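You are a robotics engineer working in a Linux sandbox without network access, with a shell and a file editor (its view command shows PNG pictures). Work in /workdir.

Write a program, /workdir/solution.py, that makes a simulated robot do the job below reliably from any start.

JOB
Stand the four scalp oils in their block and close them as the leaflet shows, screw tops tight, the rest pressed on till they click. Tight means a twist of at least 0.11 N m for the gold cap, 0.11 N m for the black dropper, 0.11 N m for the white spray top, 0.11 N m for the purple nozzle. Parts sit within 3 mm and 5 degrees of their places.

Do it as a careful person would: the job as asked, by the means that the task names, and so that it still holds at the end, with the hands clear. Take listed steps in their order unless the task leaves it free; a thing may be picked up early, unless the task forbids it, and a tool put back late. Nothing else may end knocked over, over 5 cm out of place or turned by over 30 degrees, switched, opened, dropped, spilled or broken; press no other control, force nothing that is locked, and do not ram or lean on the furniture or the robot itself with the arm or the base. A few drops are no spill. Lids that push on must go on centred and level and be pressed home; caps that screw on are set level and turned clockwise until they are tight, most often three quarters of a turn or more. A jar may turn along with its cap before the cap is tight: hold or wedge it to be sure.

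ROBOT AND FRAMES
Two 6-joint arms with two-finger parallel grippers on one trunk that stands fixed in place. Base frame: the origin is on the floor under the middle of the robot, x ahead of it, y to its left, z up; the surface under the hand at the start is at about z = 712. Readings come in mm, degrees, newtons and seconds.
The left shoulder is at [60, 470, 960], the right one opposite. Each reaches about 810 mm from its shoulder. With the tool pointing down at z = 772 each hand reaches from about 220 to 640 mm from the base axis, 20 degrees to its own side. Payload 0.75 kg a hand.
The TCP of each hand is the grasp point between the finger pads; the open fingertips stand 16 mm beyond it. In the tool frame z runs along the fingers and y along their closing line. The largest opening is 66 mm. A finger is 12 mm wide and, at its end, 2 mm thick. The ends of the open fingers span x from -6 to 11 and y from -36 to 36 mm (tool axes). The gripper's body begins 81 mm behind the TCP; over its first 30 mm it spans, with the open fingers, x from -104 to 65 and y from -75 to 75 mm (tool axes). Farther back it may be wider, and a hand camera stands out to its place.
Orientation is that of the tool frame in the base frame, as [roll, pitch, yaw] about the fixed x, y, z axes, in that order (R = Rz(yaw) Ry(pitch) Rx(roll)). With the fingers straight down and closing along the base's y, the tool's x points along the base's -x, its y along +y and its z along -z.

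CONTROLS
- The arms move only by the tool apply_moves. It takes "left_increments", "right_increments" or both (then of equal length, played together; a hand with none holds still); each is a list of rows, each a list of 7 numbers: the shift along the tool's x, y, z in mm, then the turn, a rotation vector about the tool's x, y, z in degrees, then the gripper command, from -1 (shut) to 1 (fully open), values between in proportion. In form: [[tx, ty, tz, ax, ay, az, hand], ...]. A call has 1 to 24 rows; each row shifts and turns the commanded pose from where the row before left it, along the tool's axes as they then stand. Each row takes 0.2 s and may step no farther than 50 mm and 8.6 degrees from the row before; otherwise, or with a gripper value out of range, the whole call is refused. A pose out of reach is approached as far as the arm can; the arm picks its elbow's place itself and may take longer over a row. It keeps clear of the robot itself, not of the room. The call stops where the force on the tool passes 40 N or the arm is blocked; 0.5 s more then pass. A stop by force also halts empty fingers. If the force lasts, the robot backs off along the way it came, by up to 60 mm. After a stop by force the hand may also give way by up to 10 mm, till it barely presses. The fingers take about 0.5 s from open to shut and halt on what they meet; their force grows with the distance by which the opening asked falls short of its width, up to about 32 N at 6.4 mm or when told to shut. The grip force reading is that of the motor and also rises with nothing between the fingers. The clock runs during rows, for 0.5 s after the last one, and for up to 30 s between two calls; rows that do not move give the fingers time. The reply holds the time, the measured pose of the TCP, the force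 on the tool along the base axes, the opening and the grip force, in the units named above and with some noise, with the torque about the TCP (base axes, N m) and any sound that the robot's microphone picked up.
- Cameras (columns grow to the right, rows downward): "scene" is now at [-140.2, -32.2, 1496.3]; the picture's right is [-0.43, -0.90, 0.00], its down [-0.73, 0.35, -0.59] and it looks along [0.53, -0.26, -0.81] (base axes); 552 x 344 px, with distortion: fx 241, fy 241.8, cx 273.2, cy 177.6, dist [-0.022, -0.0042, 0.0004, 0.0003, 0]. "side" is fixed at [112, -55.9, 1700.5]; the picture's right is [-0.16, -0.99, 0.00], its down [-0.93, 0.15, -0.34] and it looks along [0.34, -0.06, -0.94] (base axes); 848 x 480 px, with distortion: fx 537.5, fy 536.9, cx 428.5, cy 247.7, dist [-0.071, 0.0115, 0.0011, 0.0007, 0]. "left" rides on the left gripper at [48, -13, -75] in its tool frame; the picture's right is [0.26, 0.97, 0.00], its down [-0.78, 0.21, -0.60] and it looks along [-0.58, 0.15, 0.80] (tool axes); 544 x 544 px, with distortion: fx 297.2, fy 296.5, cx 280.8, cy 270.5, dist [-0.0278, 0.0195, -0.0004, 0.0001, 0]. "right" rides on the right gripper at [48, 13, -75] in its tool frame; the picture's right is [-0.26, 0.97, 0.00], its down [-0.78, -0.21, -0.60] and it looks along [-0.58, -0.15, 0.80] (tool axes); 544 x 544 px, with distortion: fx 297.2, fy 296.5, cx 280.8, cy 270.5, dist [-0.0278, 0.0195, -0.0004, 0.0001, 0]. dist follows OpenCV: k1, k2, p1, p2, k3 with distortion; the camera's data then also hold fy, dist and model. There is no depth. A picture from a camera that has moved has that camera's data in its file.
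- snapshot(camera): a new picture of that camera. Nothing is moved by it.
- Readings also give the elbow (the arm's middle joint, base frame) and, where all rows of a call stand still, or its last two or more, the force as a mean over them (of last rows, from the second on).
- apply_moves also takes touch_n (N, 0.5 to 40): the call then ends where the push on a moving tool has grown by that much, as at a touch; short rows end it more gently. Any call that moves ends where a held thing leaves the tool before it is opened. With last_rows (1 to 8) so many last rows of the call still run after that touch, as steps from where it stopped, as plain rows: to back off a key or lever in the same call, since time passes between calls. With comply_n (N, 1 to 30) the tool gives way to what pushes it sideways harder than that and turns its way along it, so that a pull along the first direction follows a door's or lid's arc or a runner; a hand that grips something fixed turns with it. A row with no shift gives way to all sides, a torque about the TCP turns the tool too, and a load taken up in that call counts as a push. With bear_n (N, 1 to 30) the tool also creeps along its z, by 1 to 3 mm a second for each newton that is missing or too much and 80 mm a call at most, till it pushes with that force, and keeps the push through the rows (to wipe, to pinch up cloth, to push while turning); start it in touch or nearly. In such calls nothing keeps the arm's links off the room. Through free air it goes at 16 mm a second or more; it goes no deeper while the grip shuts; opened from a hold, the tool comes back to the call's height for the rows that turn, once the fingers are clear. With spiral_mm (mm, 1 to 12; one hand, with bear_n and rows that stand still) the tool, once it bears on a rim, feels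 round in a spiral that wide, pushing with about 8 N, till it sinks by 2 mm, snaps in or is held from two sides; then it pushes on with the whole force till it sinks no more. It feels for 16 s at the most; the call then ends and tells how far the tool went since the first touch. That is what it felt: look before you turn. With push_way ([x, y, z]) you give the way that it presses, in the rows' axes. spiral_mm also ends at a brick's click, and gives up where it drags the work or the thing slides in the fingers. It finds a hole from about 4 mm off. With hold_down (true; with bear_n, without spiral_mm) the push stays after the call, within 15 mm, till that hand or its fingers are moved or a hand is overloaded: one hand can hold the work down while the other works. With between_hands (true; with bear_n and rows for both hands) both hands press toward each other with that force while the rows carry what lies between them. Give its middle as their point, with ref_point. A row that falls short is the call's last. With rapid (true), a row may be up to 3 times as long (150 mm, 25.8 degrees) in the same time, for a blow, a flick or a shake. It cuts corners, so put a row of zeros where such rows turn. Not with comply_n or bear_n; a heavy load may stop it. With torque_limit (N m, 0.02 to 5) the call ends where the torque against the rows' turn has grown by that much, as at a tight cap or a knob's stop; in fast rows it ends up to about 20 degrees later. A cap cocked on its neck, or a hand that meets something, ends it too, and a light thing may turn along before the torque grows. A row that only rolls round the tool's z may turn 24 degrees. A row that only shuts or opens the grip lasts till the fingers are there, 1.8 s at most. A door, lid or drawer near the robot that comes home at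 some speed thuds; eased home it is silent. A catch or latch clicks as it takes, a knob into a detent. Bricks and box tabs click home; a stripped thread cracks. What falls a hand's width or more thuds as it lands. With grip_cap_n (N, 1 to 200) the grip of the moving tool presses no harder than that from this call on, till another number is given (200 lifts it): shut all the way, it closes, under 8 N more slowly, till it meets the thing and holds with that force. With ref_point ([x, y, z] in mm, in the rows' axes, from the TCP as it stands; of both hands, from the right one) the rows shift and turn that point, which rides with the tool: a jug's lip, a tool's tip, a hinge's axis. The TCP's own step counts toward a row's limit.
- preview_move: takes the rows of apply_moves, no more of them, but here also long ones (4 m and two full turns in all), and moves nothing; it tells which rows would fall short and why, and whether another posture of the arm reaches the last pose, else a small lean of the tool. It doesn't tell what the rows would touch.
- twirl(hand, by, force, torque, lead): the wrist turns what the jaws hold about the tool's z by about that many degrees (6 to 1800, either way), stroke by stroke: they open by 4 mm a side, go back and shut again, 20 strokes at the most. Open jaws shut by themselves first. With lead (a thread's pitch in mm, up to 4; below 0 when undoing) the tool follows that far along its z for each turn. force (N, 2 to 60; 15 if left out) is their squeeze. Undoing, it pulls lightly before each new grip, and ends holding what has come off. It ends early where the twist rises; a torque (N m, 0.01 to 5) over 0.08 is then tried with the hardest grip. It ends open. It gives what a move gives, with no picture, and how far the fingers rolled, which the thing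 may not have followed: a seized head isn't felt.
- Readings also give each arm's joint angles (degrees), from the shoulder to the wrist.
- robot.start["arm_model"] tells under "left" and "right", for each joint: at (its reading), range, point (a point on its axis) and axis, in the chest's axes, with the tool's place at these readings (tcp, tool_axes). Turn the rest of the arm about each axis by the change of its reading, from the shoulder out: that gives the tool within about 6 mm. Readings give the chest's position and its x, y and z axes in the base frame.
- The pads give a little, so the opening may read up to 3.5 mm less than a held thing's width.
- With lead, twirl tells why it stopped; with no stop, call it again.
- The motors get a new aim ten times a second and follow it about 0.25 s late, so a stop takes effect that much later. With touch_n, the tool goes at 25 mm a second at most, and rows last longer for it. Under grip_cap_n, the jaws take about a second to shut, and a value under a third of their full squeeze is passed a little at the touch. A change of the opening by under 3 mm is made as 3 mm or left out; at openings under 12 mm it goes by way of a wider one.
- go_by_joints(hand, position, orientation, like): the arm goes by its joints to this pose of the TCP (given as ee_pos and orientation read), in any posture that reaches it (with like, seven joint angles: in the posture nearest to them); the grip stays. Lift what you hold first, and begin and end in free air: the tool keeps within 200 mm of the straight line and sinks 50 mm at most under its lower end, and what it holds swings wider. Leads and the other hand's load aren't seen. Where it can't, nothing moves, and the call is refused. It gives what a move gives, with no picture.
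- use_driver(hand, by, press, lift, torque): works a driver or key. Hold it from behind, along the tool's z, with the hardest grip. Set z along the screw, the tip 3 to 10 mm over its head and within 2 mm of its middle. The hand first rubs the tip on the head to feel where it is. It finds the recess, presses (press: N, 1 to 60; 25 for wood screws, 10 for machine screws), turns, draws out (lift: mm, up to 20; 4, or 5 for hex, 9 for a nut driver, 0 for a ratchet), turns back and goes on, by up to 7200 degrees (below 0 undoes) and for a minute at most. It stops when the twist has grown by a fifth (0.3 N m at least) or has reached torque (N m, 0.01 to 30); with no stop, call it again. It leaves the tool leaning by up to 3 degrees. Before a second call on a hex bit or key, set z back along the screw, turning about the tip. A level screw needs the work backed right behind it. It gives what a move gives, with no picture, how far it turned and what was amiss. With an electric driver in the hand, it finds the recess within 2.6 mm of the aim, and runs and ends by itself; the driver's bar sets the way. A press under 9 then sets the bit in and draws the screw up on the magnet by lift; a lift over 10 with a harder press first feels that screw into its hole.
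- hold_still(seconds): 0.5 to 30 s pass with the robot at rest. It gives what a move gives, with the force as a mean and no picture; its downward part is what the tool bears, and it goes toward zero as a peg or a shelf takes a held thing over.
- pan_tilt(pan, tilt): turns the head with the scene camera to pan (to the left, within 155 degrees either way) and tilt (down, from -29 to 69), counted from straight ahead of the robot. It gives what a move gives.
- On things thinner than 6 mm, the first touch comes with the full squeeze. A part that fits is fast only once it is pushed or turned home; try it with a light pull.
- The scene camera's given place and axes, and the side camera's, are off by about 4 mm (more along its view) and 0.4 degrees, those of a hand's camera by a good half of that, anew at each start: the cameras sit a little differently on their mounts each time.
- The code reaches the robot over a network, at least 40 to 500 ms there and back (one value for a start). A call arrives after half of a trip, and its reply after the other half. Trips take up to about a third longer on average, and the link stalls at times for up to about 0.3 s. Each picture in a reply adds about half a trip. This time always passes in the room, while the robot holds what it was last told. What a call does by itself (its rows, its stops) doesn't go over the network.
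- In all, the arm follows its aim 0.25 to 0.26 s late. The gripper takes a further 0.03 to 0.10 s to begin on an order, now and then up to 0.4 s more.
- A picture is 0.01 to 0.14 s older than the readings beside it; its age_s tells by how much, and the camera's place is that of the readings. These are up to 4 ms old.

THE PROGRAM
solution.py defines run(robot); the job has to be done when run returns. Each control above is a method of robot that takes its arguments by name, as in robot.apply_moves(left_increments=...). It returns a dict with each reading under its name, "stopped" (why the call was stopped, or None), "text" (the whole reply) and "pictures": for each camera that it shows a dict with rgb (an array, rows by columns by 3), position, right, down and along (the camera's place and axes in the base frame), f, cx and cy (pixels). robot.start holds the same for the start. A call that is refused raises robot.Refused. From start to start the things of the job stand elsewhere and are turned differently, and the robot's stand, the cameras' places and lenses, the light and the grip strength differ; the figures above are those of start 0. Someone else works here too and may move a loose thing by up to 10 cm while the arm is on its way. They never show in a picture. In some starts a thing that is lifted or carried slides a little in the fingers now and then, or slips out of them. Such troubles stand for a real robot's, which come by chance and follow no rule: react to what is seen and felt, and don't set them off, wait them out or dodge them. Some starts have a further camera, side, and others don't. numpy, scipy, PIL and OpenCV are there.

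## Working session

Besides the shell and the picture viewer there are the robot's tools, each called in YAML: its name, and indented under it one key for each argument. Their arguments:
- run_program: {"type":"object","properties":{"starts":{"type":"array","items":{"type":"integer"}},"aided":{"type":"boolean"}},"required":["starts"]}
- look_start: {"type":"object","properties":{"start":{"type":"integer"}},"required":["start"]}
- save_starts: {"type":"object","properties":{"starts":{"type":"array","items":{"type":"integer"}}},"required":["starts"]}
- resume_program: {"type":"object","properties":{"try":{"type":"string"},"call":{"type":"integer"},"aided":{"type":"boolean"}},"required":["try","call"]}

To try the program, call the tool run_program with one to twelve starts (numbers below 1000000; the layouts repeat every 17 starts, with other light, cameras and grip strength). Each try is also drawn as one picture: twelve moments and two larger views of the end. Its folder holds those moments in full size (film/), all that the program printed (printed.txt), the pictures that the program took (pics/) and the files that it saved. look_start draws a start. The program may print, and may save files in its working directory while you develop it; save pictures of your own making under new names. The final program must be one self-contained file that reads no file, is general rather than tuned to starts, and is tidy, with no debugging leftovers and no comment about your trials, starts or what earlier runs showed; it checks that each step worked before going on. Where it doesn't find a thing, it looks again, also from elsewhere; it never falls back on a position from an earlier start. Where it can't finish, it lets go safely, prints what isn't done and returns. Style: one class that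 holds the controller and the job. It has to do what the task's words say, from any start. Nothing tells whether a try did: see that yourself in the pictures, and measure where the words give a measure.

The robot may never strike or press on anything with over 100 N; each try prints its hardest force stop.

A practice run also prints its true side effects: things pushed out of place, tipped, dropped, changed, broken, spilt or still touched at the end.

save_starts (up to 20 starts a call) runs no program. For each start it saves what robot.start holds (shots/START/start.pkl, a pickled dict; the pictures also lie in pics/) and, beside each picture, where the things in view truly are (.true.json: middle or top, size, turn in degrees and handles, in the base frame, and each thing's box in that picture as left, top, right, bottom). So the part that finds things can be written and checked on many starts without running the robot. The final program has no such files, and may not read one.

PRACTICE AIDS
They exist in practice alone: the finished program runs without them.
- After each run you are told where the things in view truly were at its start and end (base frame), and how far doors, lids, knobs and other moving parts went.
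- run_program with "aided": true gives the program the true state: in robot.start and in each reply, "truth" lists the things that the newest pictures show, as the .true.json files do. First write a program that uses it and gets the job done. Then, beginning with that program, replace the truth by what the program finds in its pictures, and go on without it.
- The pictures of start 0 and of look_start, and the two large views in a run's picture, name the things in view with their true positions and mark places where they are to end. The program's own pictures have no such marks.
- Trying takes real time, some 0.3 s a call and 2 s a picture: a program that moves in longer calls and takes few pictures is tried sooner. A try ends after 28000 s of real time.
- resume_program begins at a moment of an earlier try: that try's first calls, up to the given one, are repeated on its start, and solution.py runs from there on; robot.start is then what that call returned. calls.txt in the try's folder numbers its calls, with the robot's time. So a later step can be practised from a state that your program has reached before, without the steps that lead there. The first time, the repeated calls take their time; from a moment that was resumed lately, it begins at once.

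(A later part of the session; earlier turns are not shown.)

```bash
cd /workdir; cat src/e_finding.py
```

```text
# ---------------------------------------------------------------- finding parts in pictures

# Log colours beside the table's (brightness, red over green, green over blue): how common, mean, Cholesky factor.
COLOURS = {
    'table': (30, (0.00, 0.00, 0.01), (0.22, -0.02, 0.02, -0.03, 0.03, 0.04)),
    'white': (8, (0.07, -0.06, -0.13), (0.28, -0.01, 0.02, -0.02, 0.03, 0.04)),
    'black': (4, (-1.25, -0.06, -0.19), (0.34, -0.05, 0.06, -0.05, 0.04, 0.08)),
    'wood': (3, (-0.58, 0.15, -0.07), (0.26, -0.06, 0.06, -0.11, 0.08, 0.08)),
    'brown': (1.5, (-0.77, 0.33, 0.44), (0.30, -0.04, 0.06, -0.08, 0.14, 0.13)),
    'blue': (1, (-0.75, -0.22, -0.73), (0.30, 0.00, 0.13, 0.05, 0.12, 0.10)),
    'green': (1, (-0.79, -0.51, 0.31), (0.30, 0.02, 0.16, -0.07, -0.05, 0.08)),
    'pink': (1, (-0.37, 0.43, -0.31), (0.28, -0.06, 0.08, -0.02, -0.05, 0.07)),
    'gold': (1.5, (-0.45, 0.16, 0.69), (0.40, -0.09, 0.05, -0.21, 0.08, 0.17)),
    'cover': (1, (0.10, -0.18, -0.12), (0.25, -0.03, 0.03, -0.04, 0.02, 0.04)),
    'tip': (1, (-0.52, 0.81, -0.11), (0.32, -0.10, 0.12, -0.06, 0.02, 0.09)),
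    'nozzle': (1, (-0.49, 0.17, -0.76), (0.40, -0.04, 0.06, 0.02, -0.04, 0.10)),
}


def colour_shares(picture, table):
    """For each colour, how likely each pixel is to show it."""
    logs = np.log(cv2.GaussianBlur(picture.rgb, (0, 0), 0.6) + np.float32(10)) - np.log(table + 10).astype(np.float32)
    tones = logs.reshape(-1, 3) @ np.float32([[1 / 3, 1, 0], [1 / 3, -1, 1], [1 / 3, 0, -1]])
    odds = {}
    for name, (weight, mean, factor) in COLOURS.items():
        root = np.zeros((3, 3), np.float32)
        root[np.tril_indices(3)] = factor
        off = (tones - np.float32(mean)) @ inverse(root).T
        odds[name] = weight / np.prod(np.diag(root)) / (1 + np.einsum('ij,ij->i', off, off) / 7) ** 5
    total = sum(odds.values()) / 255
    return {name: (odd / total).astype(np.uint8).reshape(picture.clear.shape) for name, odd in odds.items()}


def likeness(picture, part):
    """How much each pixel looks like the part, from 0 to 1."""
    return sum(picture.shares[name] * np.float32(weight / 255) for name, weight in part.colours.items())


def hidden(points, eye, obstacles):
    """Which points the obstacles hide from the eye."""
    obstacles = [thing for thing in obstacles if thing.field is None]
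    if not obstacles:
        return np.zeros(len(points), bool)
    into, half = np.array([o.into for o in obstacles]), np.array([o.half - 0.5 for o in obstacles])[:, None]
    start = apply(into, points + unit(eye - points) * 2)
    way = apply(into, eye[None]) - start + 1e-9
    ends = np.array([(-half - start) / way, (half - start) / way])
    return (np.maximum(ends.min(0).max(-1), 0) < np.minimum(ends.max(0).min(-1), 1)).any(0)


def outline(picture, part, pose, obstacles):
    """Points on the part's silhouette, in its own frame, with their pixels and normals and which are in sight."""
    mask, rows = np.zeros(picture.clear.shape, np.uint8), []
    for solid in part.shown:
        pixels = project(picture, apply(pose, solid.points))
        fill_hull(mask, pixels, 255)
        ring = cv2.convexHull(pixels.astype(np.float32), returnPoints=False)[:, 0]
        ring = np.r_[ring, ring[0]]
        sides = np.diff(pixels[ring], axis=0)
        run = np.cumsum(np.r_[0, norm(sides) + 1e-6])
        marks = np.interp(np.arange(0.5, run[-1], max(2.0, run[-1] / 110)), run, np.arange(len(run)))
        k, share = marks.astype(int), (marks % 1)[:, None]
        rows.append(np.c_[solid.points[ring[k]] * (1 - share) + solid.points[ring[k + 1]] * share,
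                          unit(vector(sides[k, 1], -sides[k, 0])), np.full(len(k), solid.dark)])
    points, normals, dark = np.split(np.concatenate(rows), [3, 5], axis=1)
    pixels = project(picture, apply(pose, points))
    kept = (sample(mask, pixels + normals * 2.2) < 60) != dark[:, 0]
    points, pixels, normals = points[kept], pixels[kept], (normals * (1 - 2 * dark))[kept]
    if part.marks is not None:
        marks, camera = part.marks, inverse(pose) @ picture.camera
        front = (unit(camera[:3, 3] - marks.points) * marks.faces).sum(1) > 0.12
        more = edge_normals(picture, camera, marks.points[front], marks.tangents[front], marks.outward[front])
        points, pixels, normals = np.r_[points, marks.points[front]], np.r_[pixels, more[0]], np.r_[normals, more[1]]
    clear = np.pad(np.ones(np.subtract(mask.shape, 6), np.float32), 3) if part.state == 'held' else picture.clear
    seen = (sample(clear, pixels) > 0.99) & ~hidden(apply(pose, points), picture.camera[:3, 3], obstacles)
    return Record(points=points[seen], pixels=pixels[seen], normals=normals[seen], share=seen.mean() if len(seen) else 0)


def match_outline(picture, like, edges, reach, doubt=0.0):
    """Moves the silhouette's points to where the part's colour ends in a sharp edge; weights tell how clearly.

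    With doubt in the colours, a sharp edge of any colour counts for that much."""
    inside, offsets = cross_lines(like, edges.pixels, edges.normals, reach + 3)
    values, _ = cross_lines(picture.lab, edges.pixels, edges.normals, reach + 3)
    sums = np.cumsum(inside, 1)
    step = (sums[:, 5:-7] - sums[:, :-12] - sums[:, 11:-1] + sums[:, 6:-6]) / 5
    step = np.maximum(np.maximum(step, doubt * (0.3 + step)), 0)
    slope, offsets = norm((values[:, 7:-5] - values[:, 5:-7]) * [1, 1.5, 1.5]), offsets[6:-6]
    rough, _ = strongest(step * np.sqrt(slope), offsets)
    nearby = np.abs(offsets - rough[:, None]) < 1.3
    k = np.clip((slope * nearby).argmax(1), 1, len(offsets) - 2)
    before, peak, after = (slope[np.arange(len(k)), k + d] for d in (-1, 0, 1))
    offset = offsets[k] + 0.5 * np.clip(0.5 * (before - after) / np.minimum(before - 2 * peak + after, -1e-6), -1, 1)
    edges.pixels = edges.pixels + edges.normals * offset[:, None]
    edges.weights = np.clip(np.maximum((step * nearby).max(1) * 3 - 0.3, doubt), 0, 1) * np.clip(peak / 3, 0, 1)


def fit_part(pictures, part, pose, spread, obstacles, frame=None, reaches=(9, 5, 3, 2), doubt=0.0, start=None):
    """Fits the part's silhouette to the pictures. The pose may give by spread along and about the frame's axes.

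    Gives the pose, how well the visible silhouette fits (about 1 at best), and how many whole ones were visible."""
    frame = shift(middle_of(part, pose)) if frame is None else frame
    x = np.zeros(6) if start is None else step_of(inverse(frame) @ start @ inverse(pose) @ frame)
    local, likes = inverse(frame) @ pose, [likeness(picture, part) for picture in pictures]
    for reach in reaches:
        views = [(p, like, outline(p, part, frame @ pose_of(x) @ local, obstacles)) for p, like in zip(pictures, likes)]
        views = [view for view in views if len(view[2].points) > 5]
        if not views:
            return Record(pose=pose, support=0.0, sight=0.0)
        for view in views:
            match_outline(*view, reach, doubt)
        weights = np.concatenate([edges.weights for _, _, edges in views])

        def residuals(x):
            back = inverse(frame @ pose_of(x) @ local)
            return np.concatenate([misses(picture, back @ picture.camera, edges) for picture, _, edges in views])

        trust = weights * min(15 * len(views) / (weights.sum() + 1), 0.3)
        x = solve(residuals, x, [1, 1, 1, DEG, DEG, DEG], np.multiply(spread, (reach / 2) ** 1.5), reach / 5, 4, trust,
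                  0.4 * (part.state != 'held'))
    support = np.mean(weights * (np.abs(residuals(x)) < 1.2)) / part.contrast
    return Record(pose=frame @ pose_of(x) @ local, support=support, sight=sum(edges.share for _, _, edges in views))


def colour_support(pictures, likes, points, obstacles=()):
    """For each point, how much it looks like the part in the pictures that show it."""
    flat, total, count = points.reshape(-1, 3), 0, 0
    for picture, like in zip(pictures, likes):
        column, row = np.clip(project(picture, flat), 0, np.subtract(like.shape[::-1], 1)).round().astype(int).T
        seen = picture.clear[row, column] * ~hidden(flat, picture.camera[:3, 3], obstacles)
        total, count = total + like[row, column] * seen, count + seen
    return ((total + 0.1) / (count + 0.5)).reshape(points.shape[:-1])


def best_views(pictures, point, obstacles, count):
    """The pictures that show the point best, from as unlike directions as can be."""
    ring = point + vector(*grid((-14, 14), (-14, 14)), 0)
    eyes = np.array([picture.camera[:3, 3] for picture in pictures]) - point
    worth = np.array([np.mean(sample(p.clear, project(p, ring)) * ~hidden(ring, p.camera[:3, 3], obstacles)) ** 2
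                      for p in pictures]) / norm(eyes)
    chosen = []
    while len(chosen) < count and worth.max() > 2e-4:
        chosen.append(worth.argmax())
        worth *= np.clip(angle_between(eyes, eyes[chosen[-1]]) / (30 * DEG), 0.3, 1)
        worth[chosen[-1]] = 0
    return [pictures[k] for k in chosen]


# How far a part may be from where it is thought to be.
SPREAD = {'standing': (12, 12, 0.5, 0.2 * DEG, 0.2 * DEG, 15 * DEG),
          'lying': (12, 12, 0.5, 0.2 * DEG, 0.2 * DEG, 15 * DEG),
          'racked': (2, 2, 0.5, 0.3 * DEG, 0.3 * DEG, 1 * DEG),
          'set': (0.6, 0.6, 0.3, 0.3 * DEG, 0.3 * DEG, 1.5 * DEG),
          'held': (0.7, 0.2, 0.7, 0.4 * DEG, 0.8 * DEG, 0.4 * DEG),
          'slid': (1.5, 0.2, 1.5, 0.4 * DEG, 5 * DEG, 0.4 * DEG)}


def without(picture, things):
    """The picture with the things in front of the camera masked out."""
    mask = np.ones(picture.clear.shape, np.uint8)
    for thing in things:
        if thing.field is None:
            corners = apply(inverse(thing.into), vector(*grid(*[(-1, 1)] * 3)) * (thing.half + 1))
            if apply(inverse(picture.camera), corners)[:, 2].min() > 20 and corners[:, 2].max() > TABLE + 2:
                fill_hull(mask, project(picture, corners), 0)
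    return Record(**{**vars(picture), 'clear': picture.clear * mask})


def resting_poses(part, state, x, y, level):
    yaws = np.arange(0, part.period if state == 'standing' else 360, 10) * DEG
    return shift(0, 0, level - TABLE) @ (standing_pose if state == 'standing' else lying_pose)(part, x, y, yaws)


def search(pictures, part, spots, obstacles, level=TABLE):
    """Looks for the part resting on the level, at a table of spots; gives all fits."""
    likes, fits = [likeness(picture, part) for picture in pictures], []
    open_views = [without(picture, obstacles) for picture in pictures]
    for state in part.rests:
        core = apply(resting_poses(part, state, 0, 0, level), part.core).mean((0, 1)) * UP
        support = cv2.GaussianBlur(colour_support(open_views, likes, spots + core), (0, 0), 0.8)
        for _ in range(3):
            if support.max() < 0.3:
                break
            spot = spots.reshape(-1, 3)[support.argmax()]
            support[norm(spots - spot) < max(30, 4 * part.stride)] = 0
            views = best_views(pictures, spot + core, obstacles, 5)
            if not views:
                continue
            near = [likeness(picture, part) for picture in views]
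            for step in np.maximum(part.stride * np.array([1.3, 0.6, 0.2]), 1.5):
                moves = spot + vector(*grid(*[np.arange(-3, 4) * step] * 2), 0)
                poses = shift(moves)[:, None] @ resting_poses(part, state, 0, 0, level)
                fill = colour_support(views, near, apply(poses, part.skin)).mean(-1)
                best = np.unravel_index(fill.argmax(), fill.shape)
                spot = moves[best[0]]
            fits.append(fit_part(views, part, poses[best], SPREAD[state], obstacles))
            fits[-1].state = state
    return fits


def upright_evidence(pictures, part, pose, obstacles):
    """Above zero where a plain cap's mouth, a dark hole in a lighter rim, is at the end that the pose says."""
    angles, radius, total = np.arange(12) * 30 * DEG, part.pieces[0].radius, 0.0
    circle = vector(np.cos(angles), np.sin(angles), 0)
    for (z, out), picture in itertools.product(((part.low, -1), (part.high, 1)), pictures):
        points = apply(pose, np.r_[circle * radius * 0.2, circle * (radius - 1.5)] + z * UP)
        eye, pixels = picture.camera[:3, 3], project(picture, points)
        facing = max(unit(eye - points[0]) @ pose[:3, 2] * out - 0.3, 0) * (200 / norm(eye - points[0])) ** 2
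        light = sample(picture.lab[..., 0], pixels) + 5
        contrast = np.clip(np.log(light[:12].mean() / np.percentile(light[12:], 25)), -0.7, 0)
        total += out * (contrast + 0.3) * facing * (sample(picture.clear, pixels) * ~hidden(points, eye, obstacles)).mean()
    return total


def fit_pocket(pictures, block, pocket, obstacles):
    """The block's pose as the pictures show it, most exact at the given pocket."""
    frame, x = block @ shift(0, pocket, 0), np.zeros(6)
    start = inverse(frame) @ block
    for reach in (8, 4, 2):
        pose, views = frame @ pose_of(x) @ start, []
        for picture in pictures:
            edges = find_edges(picture, inverse(pose) @ picture.camera, BLOCK_EDGES, reach)
            seen = ~hidden(apply(pose, edges.points + 2 * UP), picture.camera[:3, 3], obstacles)
            views.append((picture, Record(points=edges.points[seen], pixels=edges.pixels[seen], normals=edges.normals[seen])))
        if sum(len(edges.points) for _, edges in views) < 25:
            return block
        x = solve(lambda x: np.concatenate([misses(p, inverse(frame @ pose_of(x) @ start) @ p.camera, e) for p, e in views]),
                  x, [1, 1, 1, DEG, DEG, DEG], [1, 1, 0.5, 0.1 * DEG, 0.1 * DEG, 0.3 * DEG], reach / 4, 3)
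    return frame @ pose_of(x) @ start


def surface_points(pictures):
    """Points on whatever has a pattern or an edge, by stereo from pictures taken a few centimetres apart."""
    first, nearness = pictures[0], np.linspace(1 / 1000, 1 / 110, 90)
    greys = [p.lab[..., 0] - cv2.GaussianBlur(p.lab[..., 0], (0, 0), 4) + 1e3 * (1 - p.clear) * (p is not first)
             for p in pictures]
    corners = np.float32([(0, 0), (500, 0), (0, 500), (500, 500)])

    def place(pixels, near):
        return apply(first.camera, vector(*((pixels - first.centre) / first.focus).T, 1) / near)

    def mismatch(picture, grey, near):
        warp = cv2.getPerspectiveTransform(corners, np.float32(project(picture, place(corners, near))))
        moved = cv2.warpPerspective(grey, warp, grey.shape[::-1], flags=cv2.INTER_LINEAR | cv2.WARP_INVERSE_MAP,
                                    borderValue=1e3)
        return cv2.blur(np.minimum(np.abs(moved - greys[0]), 99), (9, 9))[::4, ::4]

    costs = np.array([sum(mismatch(p, grey, near) for p, grey in zip(pictures[1:], greys[1:])) for near in nearness])
    best = np.clip(costs.argmin(0), 1, len(costs) - 2)
    before, least, after, farther = (np.take_along_axis(costs, np.maximum(best + d, 0)[None], 0)[0] for d in (-1, 0, 1, -8))
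    rival = np.where(np.abs(np.arange(len(costs))[:, None, None] - best) > 3, costs, np.inf).min(0)
    sure = (rival > 2 * least + 0.5) & (farther < 40) & (cv2.erode(first.clear, np.ones((9, 9)))[::4, ::4] > 0)
    best = best + np.clip(0.5 * (before - after) / (np.maximum(before, after) - least + 1e-6), -0.5, 0.5)
    return place(np.argwhere(sure)[:, ::-1] * 4, np.interp(best[sure], np.arange(len(costs)), nearness)[:, None])
```

```bash
cd /workdir; cat src/m_robot.py
```

```text
# ---------------------------------------------------------------- the robot and its job

class Failed(Exception):
    """A step did not work."""


class OilSet:
    """Drives the two arms and assembles the set."""

    def __init__(self, robot):
        self.robot = robot
        self.reply = robot.start
        self.arms = {hand: Record(error=np.zeros(18), aim=None, way=np.zeros(6), goal=read_joints(self.reply, hand),
                                  gap=OPEN, views=[], fingers=[], table=None, load=None)
                     for hand in HANDS}
        self.block = None
        self.parts = make_parts()
        self.stand = make_stand()
        self.clutter = np.zeros((0, 3))
        self.bare = None
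        self.clicked = False
        self.fixtures = {'robot': box(shift(-130, 0, 735), (604, 1500, 200))}
        for hand in HANDS:
            self.fixtures[hand] = box(shift(SHOULDER[hand] - 60 * UP), (190, 190, 220), 95)
        self.active = None

    # ------------------------------------------------------------ moving

    def joints(self, hand):
        return read_joints(self.reply, hand)

    def tool(self, hand):
        """Where the tool really is."""
        return tool_at(hand, self.joints(hand), self.arms[hand].error)

    def solve_joints(self, hand, poses):
        return joints_for(hand, poses, self.arms[hand].error)

    @staticmethod
    def lag(q, way, push=(0, 0, 0)):
        """How far the aim must lead the joints: for gravity, the tool's push (N) and friction."""
        load = gravity_torques(q) - jacobian(q)[:3].T @ push / 1000
        return JOINT_FRICTION * way + JOINT_GIVE * (GEAR_LOSS * np.abs(load) * way - load)

    def play(self, hand, goals, gap=None, rest=1, push=0.0, **options):
        """Takes the joints through the goals, one row each, pushing down; gives why it was stopped, if it was."""
        arm = self.arms[hand]
        arm.gap = arm.gap if gap is None else float(np.clip(gap, 0, OPEN))
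        if arm.aim is None and len(goals):
            self.take_aim(hand)
        steps, push = [], UP * ((arm.load.part.weight if arm.load else 0) - push)
        for goal in goals:
            arm.way = np.clip(arm.way + (goal - arm.goal) / (0.03 * DEG), -1, 1)
            arm.goal = goal
            aim = tool_at(hand, goal + self.lag(goal, arm.way, push))
            step = step_of(inverse(arm.aim) @ aim)
            count = int(max(norm(step[:3]) / 49, norm(step[3:]) / (8.5 * DEG))) + 1
            for pose in between(arm.aim, aim, count):
                steps.append(step_of(inverse(arm.aim) @ pose))
                arm.aim = pose
        rows = [[*map(float, step / [1, 1, 1, DEG, DEG, DEG]), arm.gap / OPEN * 2 - 1]
                for step in steps + [np.zeros(6)] * rest]
        for first in range(0, len(rows), 24):
            self.reply = self.robot.apply_moves(**{hand + '_increments': rows[first:first + 24]}, **options)
            self.clicked |= any(word in line for line in self.reply['text'].splitlines() if line.startswith('heard')
                                for word in ('snap', 'click'))
            if self.reply['stopped']:
                arm.aim, arm.goal = None, self.joints(hand)
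            if arm.load is not None and self.reply[hand + '_finger_gap'] < arm.load.gap - 2.5:
                self.lose(hand)
            if self.reply['stopped']:
                return self.reply['stopped']
        return None

    def move(self, hand, goals, **options):
        stopped = self.play(hand, goals, **options)
        if stopped:
            raise Failed(f'the {hand} arm was {stopped}')

    def lose(self, hand):
        arm = self.arms[hand]
        part, part.pose, part.state, arm.load = arm.load.part, None, None, None
        raise Failed(f'the {part.name} left the fingers')

    def take_aim(self, hand):
        """Sets the commanded pose anew; it is unknown at the start and after the robot has acted by itself."""
        arm = self.arms[hand]
        arm.goal, arm.way = self.joints(hand), np.zeros(6)
        arm.aim = tool_at(hand, arm.goal + self.lag(arm.goal, arm.way))
        self.reply = self.robot.go_by_joints(
            hand=hand, position=arm.aim[:3, 3].tolist(), like=list(self.reply[hand + '_joint angles']),
            orientation=Rotation.from_matrix(arm.aim[:3, :3]).as_euler('xyz', degrees=True).tolist())

    def trim(self, hand, share):
        """Puts a share of the tool's distance from its goal down to a wrong notion of the commanded pose."""
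        arm = self.arms[hand]
        arm.aim = arm.aim @ pose_of(step_of(inverse(tool_at(hand, arm.goal)) @ tool_at(hand, self.joints(hand))) * share)

    def joint_path(self, hand, start, end, pace=42.0):
        """Joint goals from start (left out) to end, each within a row's step of the one before."""
        shares = np.linspace(0, 1, 41)
        poses = tool_at(hand, start + (end - start) * shares[:, None])
        turns = Rotation.from_matrix((inverse(poses[:-1]) @ poses[1:])[:, :3, :3]).magnitude()
        cost = np.cumsum(np.r_[0, np.maximum(norm(np.diff(poses[:, :3, 3], axis=0)) / pace, turns / (8 * DEG)) + 1e-6])
        marks = np.linspace(0, cost[-1], int(cost[-1]) + 2)[1:]
        return start + (end - start) * np.interp(marks, cost, shares)[:, None]

    def line_path(self, hand, end, pace=15.0):
        """Joint goals that take the tool straight to the pose."""
        arm = self.arms[hand]
        start = tool_at(hand, arm.goal, arm.error)
        step = step_of(inverse(start) @ end)
        count = int(max(norm(step[:3]) / pace, norm(step[3:]) / (min(pace, 16) * DEG / 2))) + 1
        return self.solve_joints(hand, between(start, end, count))

    def offset(self, hand, pose):
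        """How far the tool is from the pose, with a degree counted as a millimetre."""
        return norm(step_of(inverse(self.tool(hand)) @ pose) / [1, 1, 1, DEG, DEG, DEG])

    # ------------------------------------------------------------ looking

    def snapshot(self, hand):
        raw = self.robot.snapshot(camera=hand)['pictures'][hand]
        return make_picture(raw, self.reply, hand, self.arms[hand].error)

    def fit_fingers(self, picture):
        """Matches the fingertips in the picture, which tells how the camera sits on the gripper."""
        arm, model = self.arms[picture.hand], finger_edges(picture.gap)
        seat = arm.error[12:]
        for reach in (22, 12, 6, 3):
            edges = find_edges(picture, pose_of(seat) @ CAMERA_MOUNT[picture.hand], model, reach, np.ones_like(picture.clear))
            seat = solve(lambda x: misses(picture, pose_of(x) @ CAMERA_MOUNT[picture.hand], edges), seat,
                         ERROR_SPREAD[12:], ERROR_SPREAD[12:], reach / 4)
        arm.fingers.append((picture, edges))
        arm.error[12:] = seat

    def calibrate(self):
        """Fits both arms' errors and the block's place to all matched edges."""
        def unpack(x):
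            return {'left': x[:18], 'right': x[18:36]}, shift(x[36], x[37], self.block[2, 3]) @ turn('z', x[38])

        def residuals(x):
            errors, block = unpack(x)
            parts = []
            for hand, arm in self.arms.items():
                parts += [misses(p, inverse(block) @ true_camera(p, errors[hand]), e) for p, e in arm.views]
                parts += [misses(p, pose_of(errors[hand][12:]) @ CAMERA_MOUNT[hand], e) for p, e in arm.fingers]
            return np.concatenate(parts)

        x = np.r_[self.arms['left'].error, self.arms['right'].error,
                  self.block[:2, 3], np.arctan2(self.block[1, 0], self.block[0, 0])]
        spread = np.r_[ERROR_SPREAD, ERROR_SPREAD, np.inf, np.inf, np.inf]
        for softness, rounds in ((20, 2), (3, 1), (0.5, 3)):
            x = solve(residuals, x, np.minimum(spread, np.r_[[9] * 38, DEG]), spread / 4, softness, rounds)
        errors, self.block = unpack(x)
        for hand, arm in self.arms.items():
            arm.error = errors[hand].copy()
        return np.median(np.abs(residuals(x)))

    def learn_from_block(self, picture):
        """Adds a view of the block to the calibration."""
        if self.block is None:
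            score, guess = match_block(picture, (480, 50), 320, np.arange(0, 360, 3) * DEG)
        else:
            yaw = np.arctan2(self.block[1, 0], self.block[0, 0])
            score, guess = match_block(picture, self.block[:3, 3], 90, yaw + np.arange(-16, 17, 2) * DEG)
        edges = fit_block(picture, guess) if score > 0.35 else None
        if edges is None:
            return False
        if self.block is None:
            self.block = shift(guess[:3, 3]) @ turn('z', np.arctan2(guess[1, 0], guess[0, 0]))
        self.arms[picture.hand].views.append((picture, edges))
        self.calibrate()
        return True

    def block_views(self, hand, picture, count):
        """Postures as unlike as can be that show the block from a safe height."""
        centre = self.block[:3, 3]
        poses = view_poses(hand, centre, (210, 260, 320), (-15, 0, 15, 30, 45, 60), range(-180, 180, 20), range(-80, 81, 20))
        q = self.solve_joints(hand, poses)
        good = joint_room(q) > 12 * DEG
        poses, q = poses[good], q[good]
        body = apply(poses, gripper_points(OPEN)[::3])
        pixels = project(picture, apply(self.block, BLOCK_EDGES.points[::6]), poses @ CAMERA_MOUNT[hand])
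        steep = unit((poses @ CAMERA_MOUNT[hand])[:, :3, 3] - centre)[:, 2]
        q = q[(body[..., 2].min(1) > TABLE + 165) & (body[..., 0].max(1) < centre[0] + 110) & (steep > 0.62)
              & (sample(picture.clear, pixels).mean(1) > 0.85)]
        chosen = [picture.joints]
        for _ in range(count if len(q) else 0):
            chosen.append(q[norm((q[:, None] - chosen) * [2, 1.5, 1.5, 1, 1, 0.6]).min(1).argmax()])
        route = [chosen.pop(0)]
        while chosen:
            route.append(chosen.pop(int(norm(np.array(chosen) - route[-1]).argmin())))
        return route[1:]

    def find_block(self, hand):
        for x, y in ((470, 50), (470, 200), (470, -100), (350, 50)):
            poses = view_poses(hand, np.array([x, y, TABLE + BLOCK_SIZE[2]]), (380,), (10, 20, 30), (0,))
            q = self.solve_joints(hand, poses)
            self.travel(hand, q[(joint_room(q) > 10 * DEG).argmax()], gap=OPEN)
            picture = self.snapshot(hand)
            self.fit_fingers(picture)
            if self.learn_from_block(picture):
                return picture
        raise Failed('the block was not found')

    def learn_arm(self, hand):
        """Finds the arm's errors from views of the block, and the table's colour in its camera."""
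        arm = self.arms[hand]
        for q in self.block_views(hand, self.find_block(hand), 8):
            self.travel(hand, q, rest=2)
            self.learn_from_block(self.snapshot(hand))
        if len(arm.views) < 5:
            raise Failed('the block was seen too seldom')
        spots = apply(self.block, vector(*grid(np.arange(-220, 150, 10), np.arange(-370, 371, 10)), -BLOCK_SIZE[2]))
        arm.table = np.median(np.concatenate([sample(p.rgb, project(p, spots))[sample(p.clear, project(p, spots)) > 0.99]
                                              for p, _ in arm.views]), 0)
```

```bash
cd /workdir; cat src/n_plan.py
```

```text
    # ------------------------------------------------------------ planning

    def obstacles(self, *but):
        """Everything known on and around the table, without the given parts."""
        things = [box(shift(500, 0, TABLE - 50), (2000, 3000, 100))] + list(self.fixtures.values())
        if self.block is not None:
            things.append(box(self.block @ shift(0, 0, -BLOCK_SIZE[2] / 2), BLOCK_SIZE))
        for part in (self.stand, *self.parts.values()):
            if part.pose is not None and part.state != 'held' and not any(part is other for other in but):
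                things += solids(part, part.pose)
        return things

    def posture_cost(self, hand, poses, gap, obstacles, rise):
        """The cost of each tool pose, which must also be reachable that much higher."""
        cost = ramp(np.arccos(np.clip(-poses[:, 2, 2], -1, 1)), 55 * DEG)
        cost[(poses[:, 2, 2] > 0.1) | (poses[:, 2, 3] + (poses[:, 2, :3] @ gripper_points(gap).T).min(1) < TABLE)] = np.inf
        for height, weight in ((0, 1.0), (rise, 0.4)):
            live = np.isfinite(cost)
            cost[live] += weight * strain(self.solve_joints(hand, shift(0, 0, height) @ poses[live]))
        live = np.isfinite(cost)
        cost[live] += crowding(poses[live], gap, obstacles)
        return cost

    def grasp_costs(self, part, grasps, places, rise, obstacles, wanted=True):
        """For each place, hand and wanted kind of grasp: the cost of its best copy, and which copy that is."""
        costs = np.full((len(places), len(HANDS), len(grasps), 24), np.inf)
        wanted = np.broadcast_to(wanted, costs.shape[1:3])
        for way, (h, hand) in itertools.product(part.holds, enumerate(HANDS)):
            kinds = [k for k, grasp in enumerate(grasps) if grasp.hold is way and wanted[h, k]]
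            if kinds:
                poses = np.array(places)[:, None, None] @ np.array([grasps[k].poses for k in kinds])
                slant = np.abs(poses[..., 2, 1])
                level = slant < (0.1 if way.square else 0.55)
                cost = np.where(level, ramp(slant, 0.22), np.inf)
                cost[level] += self.posture_cost(hand, poses[level], way.width + 12, obstacles, rise)
                costs[:, h][:, kinds, :cost.shape[2]] = cost
        return costs.min(-1), costs.argmin(-1)

    def free_spots(self, obstacles, count=10):
        """Open places on the table around the block, spread out."""
        spots = self.bare + 20 * UP
        room = clearance(spots[:, None] + vector(*grid((-30, 30), (-30, 30)), 0), obstacles[1:])
        spots, chosen = spots[room >= min(45, np.percentile(room, 85))], []
        while len(chosen) < min(count, len(spots)):
            apart = norm(spots[:, None] - chosen).min(1) if chosen else -norm(spots - [330, 0, TABLE])
            chosen.append(spots[apart.argmax()])
        return np.array(chosen)

    def plan(self, part, goal, rise, later=None):
        """The first transfer on the cheapest way to the goal, by way of the table if need be.

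        With later, the obstacles of a later time, it is the transfer to make now so that the rest can wait."""
        grasps, now = grasps_of(part), self.obstacles(part)
        places, states = [part.pose, goal], [part.state, 'set']
        costs, copies = map(np.concatenate, zip(self.grasp_costs(part, grasps, [part.pose], self.rise_of(part), now),
                                                self.grasp_costs(part, grasps, [goal], rise, later or now)))
        extra = np.array([grasp.cost for grasp in grasps]) + 4.0
        if later or (costs[0] + costs[1] + extra).min() > 9:
            obstacles = now + (later or [])[1:]
            for x, y, _ in self.free_spots(obstacles):
                yaws = np.arange(0, part.period, 30) * DEG if 'standing' in part.rests else []
                places += [standing_pose(part, x, y, yaw) for yaw in yaws]
                states += ['standing'] * len(yaws)
                yaws = np.arange(0, 360, 24) * DEG if part.pose[2, 2] < 0.5 else []
                places += [lying_pose(part, x, y, yaw) for yaw in yaws]
                states += ['lying'] * len(yaws)
            if len(places) > 2:
                wanted = (costs < costs.min((1, 2), keepdims=True) + 3).any(0)
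                more = self.grasp_costs(part, grasps, places[2:], 50, obstacles, wanted)
                costs, copies = np.concatenate([costs, more[0]]), np.concatenate([copies, more[1]])
        steps = np.array([(cost + costs + extra).min((1, 2)) for cost in costs])
        if later:
            steps[0, 1] = np.inf
        left = np.where(np.arange(len(places)) == 1, 0, np.inf)
        for _ in range(2):
            left = np.minimum(left, (steps + left).min(1))
        to = 1 + (steps[0] + left)[1:].argmin()
        if not np.isfinite(steps[0, to] + left[to]):
            raise Failed(f'no way was found to move the {part.name}')
        h, k = np.unravel_index((costs[0] + costs[to] + extra).argmin(), costs[0].shape)
        grasp = grasps[k].poses[copies[0, h, k]]
        return Record(hand=HANDS[h], hold=grasps[k].hold, lean=grasps[k].lean, grasp=grasp, state=states[to],
                      place=places[to] @ grasps[k].poses[copies[to, h, k]] @ inverse(grasp), cost=steps[0, to] + left[to])

    def reach_cost(self, part, obstacles):
        """What the easiest grasp of the part costs among these obstacles."""
        grasps = grasps_of(part)
        return (self.grasp_costs(part, grasps, [part.pose], 45, obstacles)[0] + [g.cost for g in grasps]).min()

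    def rise_of(self, part):
        """How far the part must be lifted to come free."""
        return 15 - part.low if part.state in ('racked', 'set') and part.low < -20 else 45

    # ------------------------------------------------------------ going places

    def carried_points(self, hand):
        arm = self.arms[hand]
        points = gripper_points(arm.gap if arm.load is None else arm.load.hold.width)
        return points if arm.load is None else np.r_[points, apply(arm.load.pose, arm.load.part.points)]

    def keep_upright(self, hand, goals):
        """Turns the tool about the wrist so that the bottle in it stays upright."""
        arm = self.arms[hand]
        poses = tool_at(hand, goals, arm.error) @ shift(0, 0, -HAND_LENGTH)
        axes = poses[:, :3, :3] @ arm.load.pose[:3, 2]
        righting = Rotation.from_rotvec(unit(np.cross(axes, UP)) * angle_between(axes, UP)[:, None])
        poses[:, :3, :3] = righting.as_matrix() @ poses[:, :3, :3]
        return self.solve_joints(hand, poses @ shift(0, 0, HAND_LENGTH))

    def raised(self, hand, q, height):
        """The posture with the tool that much higher, drawn in toward the shoulder if that is out of reach."""
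        pose = shift(0, 0, height) @ tool_at(hand, q, self.arms[hand].error)
        inward = -np.array([np.cos(q[0]), np.sin(q[0]), 0])
        options = self.solve_joints(hand, shift(inward * np.arange(0, 60, 10)[:, None]) @ pose)
        good = (joint_room(options) > 0) & (np.abs(options - q).max(1) < 70 * DEG)
        return options[good.argmax()] if good.any() else q - [0, min(height / 400, 0.5), 0, 0, 0, 0]

    def route(self, hand, end):
        """Joint goals to the end posture that pass over everything on the table."""
        arm, points, obstacles = self.arms[hand], self.carried_points(hand), self.obstacles()
        upright = arm.load is not None and arm.load.part.period == 90 and arm.load.upright
        lowest = [apply(tool_at(hand, q, arm.error), points)[:, 2].min() for q in (arm.goal, end)]
        needed = min(25, clearance(apply(tool_at(hand, np.array([arm.goal, end]), arm.error), points), obstacles).min() - 4)
        best = None
        for level, pull in itertools.product((135, 165, 210, 270), (0, 25)):
            ups = [self.raised(hand, q, TABLE + level - low) if low < TABLE + level else q
                   for q, low in zip((arm.goal, end), lowest)]
            middle = (ups[0] + ups[1]) / 2 + np.array([0, -pull, pull, 0, 0, 0]) * DEG
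            stations = [arm.goal, ups[0], *([middle] if pull else []), ups[1], end]
            legs = [self.joint_path(hand, a, b) for a, b in zip(stations, stations[1:]) if np.abs(a - b).max() > 1e-6]
            goals = np.concatenate(legs or [[end]])
            if upright:
                goals[:-1] = self.keep_upright(hand, goals)[:-1]
            fine = np.r_[goals, (goals[1:] + goals[:-1]) / 2]
            room = clearance(apply(tool_at(hand, fine, arm.error), points), obstacles).min()
            smooth = np.abs(np.diff(np.r_[[arm.goal], goals], axis=0)).max() < 45 * DEG
            score = room if smooth and joint_room(goals).min() > -3 * DEG else -np.inf
            if best is None or score > best[0]:
                best = (score, goals)
            if score >= needed:
                break
        if best[0] < min(needed, 6):
            raise Failed('no free way for the arm')
        return best[1]

    def travel(self, hand, end, gap=None, rest=1):
        """Takes the arm to a posture, after the other one has made room."""
        if self.active not in (None, hand):
            self.park(self.active)
        self.active = hand
        self.move(hand, self.route(hand, end), gap=gap, rest=rest)
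        self.trim(hand, 0.7)

    def park(self, hand):
        self.active = None
        self.travel(hand, self.solve_joints(hand, tool_pose(SHOULDER[hand] + [240, 20 * SIDE[hand], 60], 0)), rest=0)
        self.active = None

    def slide(self, hand, pose, pace=15.0, **options):
        """Moves the tool straight to the pose."""
        self.move(hand, self.line_path(hand, pose, pace), **options)

    def settle(self, hand, pose, point=(0, 0, 12), tolerance=0.9, tries=5):
        """Repeats the aim until the given point of the tool is where the pose puts it."""
        arm, point = self.arms[hand], np.r_[point, 1]
        goal = self.solve_joints(hand, pose)
        for _ in range(tries):
            off = ((self.tool(hand) - pose) @ point)[:3]
            if norm(off * [1, 1, 0.7]) < tolerance:
                break
            self.trim(hand, 0.35)
            arm.goal, arm.way = goal, np.clip((goal - self.joints(hand)) / (0.06 * DEG), -1, 1)
            self.move(hand, [goal], rest=0)

    # ------------------------------------------------------------ finding things

    def look(self, hand):
        """A picture with its colours sorted."""
        picture = self.snapshot(hand)
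        picture.shares = colour_shares(picture, self.arms[hand].table)
        return picture

    def look_at(self, target, distance, toward, *but):
        """A picture of the target, as nearly as may be from the direction toward, by the hand that gets there best."""
        options = []
        for hand in HANDS:
            poses = view_poses(hand, target, distance * np.array([0.85, 1, 1.25]), range(-45, 76, 15),
                               range(-180, 180, 30), range(-90, 91, 30))
            q, eyes = self.solve_joints(hand, poses), (poses @ CAMERA_MOUNT[hand])[:, :3, 3]
            cost = (strain(q) + ramp(angle_between(eyes - target, np.array(toward, float)), 10 * DEG)
                    + ramp(norm(eyes - target) - distance, distance / 5) + 0.3 * norm(q - self.arms[hand].goal)
                    + 12 * hidden(eyes, target, self.obstacles(*but)[1:]) + 1.5 * (hand != self.active))
            live = np.isfinite(cost)
            cost[live] += np.where(clearance(apply(poses[live], gripper_points(OPEN)), self.obstacles()) > 35, 0, np.inf)
            options.append((cost.min(), hand, q[cost.argmin()]))
        cost, hand, q = min(options, key=lambda option: option[0])
        if not np.isfinite(cost):
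            raise Failed('no place to look from')
        self.travel(hand, q, gap=OPEN, rest=2)
        return self.look(hand)

    def survey(self):
        """Looks over the whole workplace, maps what stands on it and gives the pictures."""
        far, near = ((70, (-0.55, 0, 0.83), 400), (-130, (0.1, 0, 1), 320))
        stations = [(y, *way) for y in (230, 20, -190, -400) for way in (far, near)] + [(-540, -40, (-0.2, 0.45, 0.87), 400)]
        if 'clutter' not in self.fixtures:
            self.fixtures['low'] = box(shift(600, 0, TABLE), (900, 2000, 250))
            self.fixtures['far'] = box(self.block @ shift(650, 0, 0), (1000, 2000, 520))
        pictures, points = [], []
        for y, x, toward, distance in stations:
            first = self.look_at(apply(self.block, np.array([[x, y, -BLOCK_SIZE[2]]]))[0], distance, toward)
            stereo, across = [first], unit(first.camera[:3, 0] * [1, 1, 0])
            for way in (across, np.cross(UP, across)):
                self.slide(first.hand, shift(way * -28 * np.sign(way[0])) @ first.tool, rest=2)
                stereo.append(self.snapshot(first.hand))
            pictures.append(first)
            points.append(surface_points(stereo))
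        self.fixtures.pop('low', None)
        self.fixtures.pop('far', None)
        self.clutter = np.concatenate(points)
        self.tidy_clutter(self.obstacles())
        spots = apply(self.block, vector(*grid(np.arange(-190, 61, 20), np.arange(-340, 301, 20)), -BLOCK_SIZE[2]))
        likes = [picture.shares['table'] / np.float32(255) for picture in pictures]
        bare = colour_support(pictures, likes, spots[:, None] + vector(*grid((-30, 0, 30), (-30, 0, 30)), 0)).mean(1)
        self.bare = spots[bare > min(0.45, np.median(bare))]
        return pictures

    def tidy_clutter(self, known):
        """Drops the mapped points that belong to known things."""
        self.clutter = self.clutter[clearance(self.clutter[:, None], [o for o in known if o.field is None]) > 15]
        self.fixtures['clutter'] = cloud(self.clutter)

    def sightings(self, part, pictures):
        """Where the pictures may show the part, the likeliest first: on the table, in the stand or in its place."""
        obstacles = self.obstacles(part)
        spots = apply(self.block, vector(*np.meshgrid(np.arange(-280, 260, 4), np.arange(-560, 440, 4)), 0)) * [1, 1, 0]
        fits = search(pictures, part, spots, obstacles)
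        places = []
        if part.racks and self.stand.pose is not None:
            places += [('racked', pose) for pose in self.stand.pose @ STAND_HOLES]
        if part.seat is not None and (part.seat.on is None or self.parts[part.seat.on].done):
            places.append(('set', self.seat_of(part)))
        for state, pose in places:
            fits.append(fit_part(best_views(pictures, middle_of(part, pose), obstacles, 4), part, pose, SPREAD[state], obstacles))
            fits[-1].state = state
        for fit in fits:
            fit.score = fit.support * min(fit.sight / 1.2, 1)
        return sorted(fits, key=lambda fit: -fit.score)

    def locate(self, part, pictures):
        """Finds the part in the pictures and makes sure of it with two close looks."""
        guesses = [fit for fit in self.sightings(part, pictures)[:3] if fit.score > 0.15]
        for _ in range(5):
            if not guesses:
                break
            guess = guesses.pop(0)
            middle, axis = middle_of(part, guess.pose), guess.pose[:3, 2] * [1, 1, 0]
            axis = unit(axis) if guess.state == 'lying' else np.array([0, 0.7, 0])
            close = [self.look_at(middle, 160 + part.stride * 6, axis * side + [-0.15, 0, 1], part) for side in (1, -1)]
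            fit = next(iter(self.sightings(part, close)), None)
            if fit is None or fit.score < 0.55:
                continue
            self.tidy_clutter(solids(part, guess.pose))
            if norm(middle_of(part, fit.pose) - middle) > 25:
                guesses.insert(0, fit)
                continue
            part.pose, part.state = fit.pose, fit.state
            if part.plain and fit.state != 'set' and upright_evidence(close, part, fit.pose, self.obstacles(part)) < 0:
                part.pose = fit.pose @ shift(0, 0, part.high) @ turn('x', np.pi)
            self.tidy_clutter(solids(part, part.pose))
            return True
        return False

    def find_missing(self, pictures=()):
        """Finds everything whose place is unknown; looks over the workplace anew if the pictures don't do."""
        for attempt in range(3):
            missing = [part for part in (self.stand, *self.parts.values()) if part.pose is None and part.state != 'held']
            if missing:
                pictures = pictures if pictures and not attempt else self.survey()
                missing = [part for part in missing if not self.locate(part, pictures)]
            if not missing:
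                return
        raise Failed('not found: ' + ', '.join(part.name for part in missing))

    def forget(self, part):
        """Marks the part's place as unknown; with a racked part, that of the stand and all in it."""
        rack = [self.stand] + [other for other in self.parts.values() if other.state == 'racked']
        for lost in rack if any(part is other for other in rack) else [part]:
            self.clutter = np.r_[self.clutter, np.repeat(apply(lost.pose, lost.skin), 8, 0)]
            lost.pose = lost.state = None

    def check_place(self, part, picture):
        """Fails if the picture should show the part and doesn't."""
        obstacles = self.obstacles(part)
        fit = fit_part([picture], part, part.pose, SPREAD[part.state], obstacles, reaches=(6, 3))
        colour = colour_support([picture], [likeness(picture, part)], apply(part.pose, part.skin), obstacles).mean()
        if fit.sight > 0.5 and fit.support < 0.15 and colour < 0.3:
            self.forget(part)
            raise Failed(f'the {part.name} is not where it was')

    def check_around(self, picture):
        """Checks the places of the loose things near the hand."""
        for part in (self.stand, *self.parts.values()):
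            if part.state in ('standing', 'lying') and norm(middle_of(part) - picture.tool[:3, 3]) < 220:
                self.check_place(part, picture)
```

```bash
cd /workdir; cat src/o_act.py
```

```text
    # ------------------------------------------------------------ picking and placing

    def grip(self, hand, gap):
        self.play(hand, [], gap=gap, rest=2)

    def hover(self, grasp):
        """The tool's pose before and after a grasp."""
        return shift(0, 0, 35) @ grasp @ shift(0, 0, -25)

    def refit(self, part, pictures):
        """Measures a resting part afresh; fails if it isn't there in the last picture."""
        self.check_place(part, pictures[-1])
        last, fit = (fit_part(views, part, part.pose, SPREAD[part.state], self.obstacles(part), reaches=(14, 7, 3, 2))
                     for views in (pictures[-1:], pictures))
        if fit.sight > 0.2:
            moved = [norm(middle_of(part, f.pose) - middle_of(part)) for f in (last, fit) if f.support > 0.4]
            if not moved or max(moved) > (10 if len(pictures) == 1 else 4):
                self.forget(part)
                raise Failed(f'the {part.name} is not where it was')
            part.pose = fit.pose

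    def pick(self, part, move):
        hand, way = move.hand, move.hold
        arm, rise = self.arms[hand], self.rise_of(part)
        self.travel(hand, self.solve_joints(hand, self.hover(part.pose @ move.grasp)), gap=OPEN)
        pictures = [self.look(hand)]
        self.refit(part, pictures)
        self.check_around(pictures[0])
        for height, pace in ((20, 15), (0, 7)):
            self.slide(hand, shift(0, 0, height) @ part.pose @ move.grasp, pace, gap=way.width + 12)
            self.trim(hand, 0.4)
            pictures.append(self.look(hand))
            self.refit(part, pictures)
        tool = part.pose @ move.grasp
        self.settle(hand, tool)
        self.grip(hand, way.width - part.squeeze)
        gap = self.reply[hand + '_finger_gap']
        if not way.width - min(4.5, part.squeeze - 1.5) < gap < way.width + 2:
            self.forget(part)
            raise Failed(f'the {part.name} was not gripped')
        pose = in_fingers(inverse(self.tool(hand)) @ part.pose, move.grasp)
        arm.load = Record(part=part, hold=way, pose=pose, taken=pose, upright=part.pose[2, 2] > 0.5, gap=gap,
                          origin=(part.pose, part.state), spread=SPREAD['held'], views=[])
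        part.state = 'held'
        self.slide(hand, shift(0, 0, rise) @ tool, pace=10)

    def look_at_load(self, hand):
        """Measures how the part sits in the fingers; gives the picture, with the part masked out."""
        load, picture = self.arms[hand].load, self.look(hand)
        view = Record(**{**vars(picture), 'camera': inverse(picture.tool) @ picture.camera})
        stay = fit_part([view], load.part, load.taken, load.spread, [], PADS, (6, 4, 2), 0.5, load.pose)
        if stay.support < 0.7:
            down = unit(-picture.tool[2, :3] * [1, 0, 1])
            slides = [shift(down * way) @ PADS @ turn('y', angle * DEG) @ inverse(PADS) @ load.pose
                      for way in (0, 4, 8, 13, -4) for angle in (0, -12, 12, -26, 26)]
            slid = max((fit_part([view], load.part, pose, SPREAD['slid'], [], PADS, (8, 4, 2), 0.5) for pose in slides),
                       key=lambda fit: fit.support)
            if slid.support > max(stay.support + 0.2, 0.55):
                load.pose = slid.pose
                self.loosen(load)
        load.views = load.views[-3:] + [view]
        load.pose = fit_part(load.views, load.part, load.taken, load.spread, [], PADS, (6, 4, 2), 0.5, load.pose).pose
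        mask = np.ones(picture.clear.shape, np.uint8)
        for solid in load.part.pieces:
            fill_hull(mask, project(picture, apply(picture.tool @ load.pose, solid.points)), 0)
        picture.clear = picture.clear * cv2.erode(mask, np.ones((11, 11)))
        return picture

    @staticmethod
    def loosen(load):
        """Notes that the part may have moved in the fingers."""
        load.taken, load.spread, load.views = load.pose, SPREAD['slid'], []

    def easiest(self, hand, places, rise):
        """Of the places for the held part, the one that suits the arm best, and its cost."""
        load = self.arms[hand].load
        tools = np.array(places) @ inverse(load.pose)
        costs = self.posture_cost(hand, tools, load.hold.width + 12, self.obstacles(), rise)
        costs += 0.5 * norm(self.solve_joints(hand, tools) - self.arms[hand].goal)
        return costs.argmin(), costs.min()

    def bring(self, hand, place, rise):
        """Carries the held part to that far above the place."""
        self.travel(hand, self.solve_joints(hand, shift(0, 0, rise) @ place @ inverse(self.arms[hand].load.pose)))

    def poise(self, hand, place, height, tolerance):
        """Holds the part's foot still at that height over the place."""
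        load = self.arms[hand].load
        tool = shift(0, 0, height) @ place @ inverse(load.pose)
        self.slide(hand, tool, pace=10, rest=0)
        foot = load.part.low if height > -load.part.low else 0
        self.settle(hand, tool, (load.pose @ [0, 0, foot, 1])[:3], tolerance)

    def height_over(self, hand, place):
        return (self.tool(hand) @ self.arms[hand].load.pose - place)[2, 3]

    def sink(self, hand, place, heights):
        """Lowers the held part to each height over the place in turn; False where something holds it up."""
        for k, height in enumerate(heights):
            self.slide(hand, shift(0, 0, height) @ place @ inverse(self.arms[hand].load.pose), pace=4, rest=0)
            if self.height_over(hand, place) > height + (2.2 if k else 1.4):
                return False
        return True

    def release(self, hand, state):
        arm = self.arms[hand]
        load, tool = arm.load, self.tool(hand)
        load.part.pose, load.part.state, arm.load = tool @ load.pose, state, None
        arm.goal, arm.way = self.joints(hand), np.zeros(6)
        self.move(hand, [arm.goal], rest=0)
        self.grip(hand, load.hold.width + 12)
        self.slide(hand, shift(0, 0, 20) @ tool, pace=10, rest=0)
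        self.slide(hand, self.hover(tool), pace=10)

    def put_down(self, hand, place, state):
        """Sets the held part down on the table or back in the stand."""
        part = self.arms[hand].load.part
        self.bring(hand, place, 30 - part.low * (state == 'racked'))
        self.look_at_load(hand)
        if not self.easiest(hand, [place], 30)[1] < 25:
            raise Failed(f'the {part.name} has slid in the fingers')
        if state == 'racked':
            self.poise(hand, place, 4 - part.low, 0.7)
        self.poise(hand, place, 5, 1.5)
        self.sink(hand, place, (1.5, -1, -3.5))
        self.release(hand, state)
        part.pose = place

    def free_hand(self, hand):
        """Puts what the hand holds on a free spot, or back where it came from."""
        load = self.arms[hand].load
        part, options = load.part, [load.origin] if load.origin[1] != 'set' else []
        self.look_at_load(hand)
        for (x, y, _), state in itertools.product(self.free_spots(self.obstacles()), part.rests):
            if state == 'standing' or not (part.period == 90 and load.upright):
                options += [(pose @ turn('z', spin), state) for pose in resting_poses(part, state, x, y, TABLE)[::2]
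                            for spin in np.arange(0, 360, 90 if part.period == 90 else 30 if state == 'lying' else 360) * DEG]
        best, cost = self.easiest(hand, [pose for pose, _ in options], 50)
        if not np.isfinite(cost):
            raise Failed(f'no place was found for the {part.name}')
        self.put_down(hand, *options[best])

    # ------------------------------------------------------------ setting parts on

    def seat_of(self, part):
        """Where the part rests once it is set on."""
        base = self.block if part.seat.on is None else self.parts[part.seat.on].pose
        return base @ shift(0, part.seat.aside, part.seat.rest)

    def measure_seat(self, part, pictures):
        """The part's seat as the pictures show it, measured on each thing under it in turn."""
        if part.seat.on is None:
            below = fit_pocket(pictures, self.block, part.seat.aside, self.obstacles(part)[1:])
            return below @ shift(0, part.seat.aside, part.seat.rest)
        base = self.parts[part.seat.on]
        guess = self.measure_seat(base, pictures) @ shift(0, 0, base.seat.home - base.seat.rest)
        fit = fit_part(pictures, base, guess, SPREAD['set'], self.obstacles(base, part), reaches=(7, 4, 2))
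        return (fit.pose if fit.support > 0.3 else guess) @ shift(0, 0, part.seat.rest)

    def side_views(self, hand, picture, place):
        """Two tool poses beside the present one from which the camera sees the place past the held part."""
        part, angles = self.arms[hand].load.part, np.arange(12) * 30 * DEG
        circle = vector(np.cos(angles), np.sin(angles), 0)
        rim = place[:3, 3] + UP * (part.seat.gates[0] + part.low) + np.r_[circle * 12, circle * 22 - 14 * UP]
        moves = np.r_[circle * 30, circle * 16]
        poses = shift(moves) @ picture.tool
        seen = sample(picture.clear, project(picture, rim, shift(moves) @ picture.camera)).mean(1) + 0.1
        free = clearance(apply(poses, self.carried_points(hand)), self.obstacles()) > 6
        worth = seen * free * (joint_room(self.solve_joints(hand, poses)) > 2 * DEG)
        first = (worth * norm(moves) ** 0.3).argmax()
        second = (worth * norm(moves - moves[first]) ** 0.5).argmax()
        return [poses[k] for k in (first, second) if worth[k] > 0]

    def aim_at_seat(self, hand, pictures, place):
        """Looks again at the held part and its seat; gives the place measured afresh, turned as before."""
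        part = self.arms[hand].load.part
        pictures.append(self.look_at_load(hand))
        measured = self.measure_seat(part, pictures[:3] + pictures[3:][-2:])
        yaw = wrap(step_of(measured @ inverse(place))[5], 90 * DEG) if part.period == 90 else 0.0
        place = shift(measured[:3, 3]) @ turn('z', yaw) @ shift(-place[:3, 3]) @ place
        if not self.easiest(hand, [place], 20)[1] < 30:
            raise Failed(f'the {part.name} has slid in the fingers')
        return place

    def pass_gate(self, hand, pictures, place, gate):
        """Lowers the held part past an edge; where it catches, it is lifted and tried again round about."""
        load = self.arms[hand].load
        for k in range(load.part.tries):
            self.poise(hand, place, gate + 4.5, 2)
            place = self.aim_at_seat(hand, pictures, place)
            aside = (k > 1) * min(0.4 + k / 4, 2.2) * vector(np.cos(2.4 * k), np.sin(2.4 * k), 0)
            self.poise(hand, shift(aside) @ place, gate + 2.5, 0.6 if gate < 40 else 1.5)
            if self.sink(hand, shift(aside) @ place, gate - np.array([2.2, 4.5])):
                return shift(aside) @ place
            self.loosen(load)
        raise Failed(f'the {load.part.name} would not go on')

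    def insert(self, hand):
        """Sets the held part on its seat, presses it home if it is one that clicks, and lets go."""
        part = self.arms[hand].load.part
        gates, places = part.seat.gates, self.seat_of(part) @ turn('z', np.arange(0, 360, max(part.period, 5)) * DEG)
        best, cost = self.easiest(hand, places, part.seat.rise)
        if not cost < 25:
            raise Failed(f'the {part.name} is held badly for its place')
        self.bring(hand, places[best], part.seat.rise)
        pictures, self.clicked = [self.look_at_load(hand)], False
        for pose in self.side_views(hand, pictures[0], places[best]):
            self.slide(hand, pose)
            pictures.append(self.look_at_load(hand))
        place = self.aim_at_seat(hand, pictures, places[best])
        self.poise(hand, place, part.seat.rise - 4, 3)
        for gate in gates:
            place = self.pass_gate(hand, pictures, place, gate)
        self.sink(hand, place, np.r_[np.arange(gates[-1] - 8, 2, -6), 0.5, -2])
        self.look_at_load(hand)
        if self.height_over(hand, place) > min(gates[-1] / 2, 4.5):
            raise Failed(f'the {part.name} did not go all the way down')
        self.press(hand, part.seat.forces)
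        self.release(hand, 'set')
        part.pose = self.seat_of(part)
```

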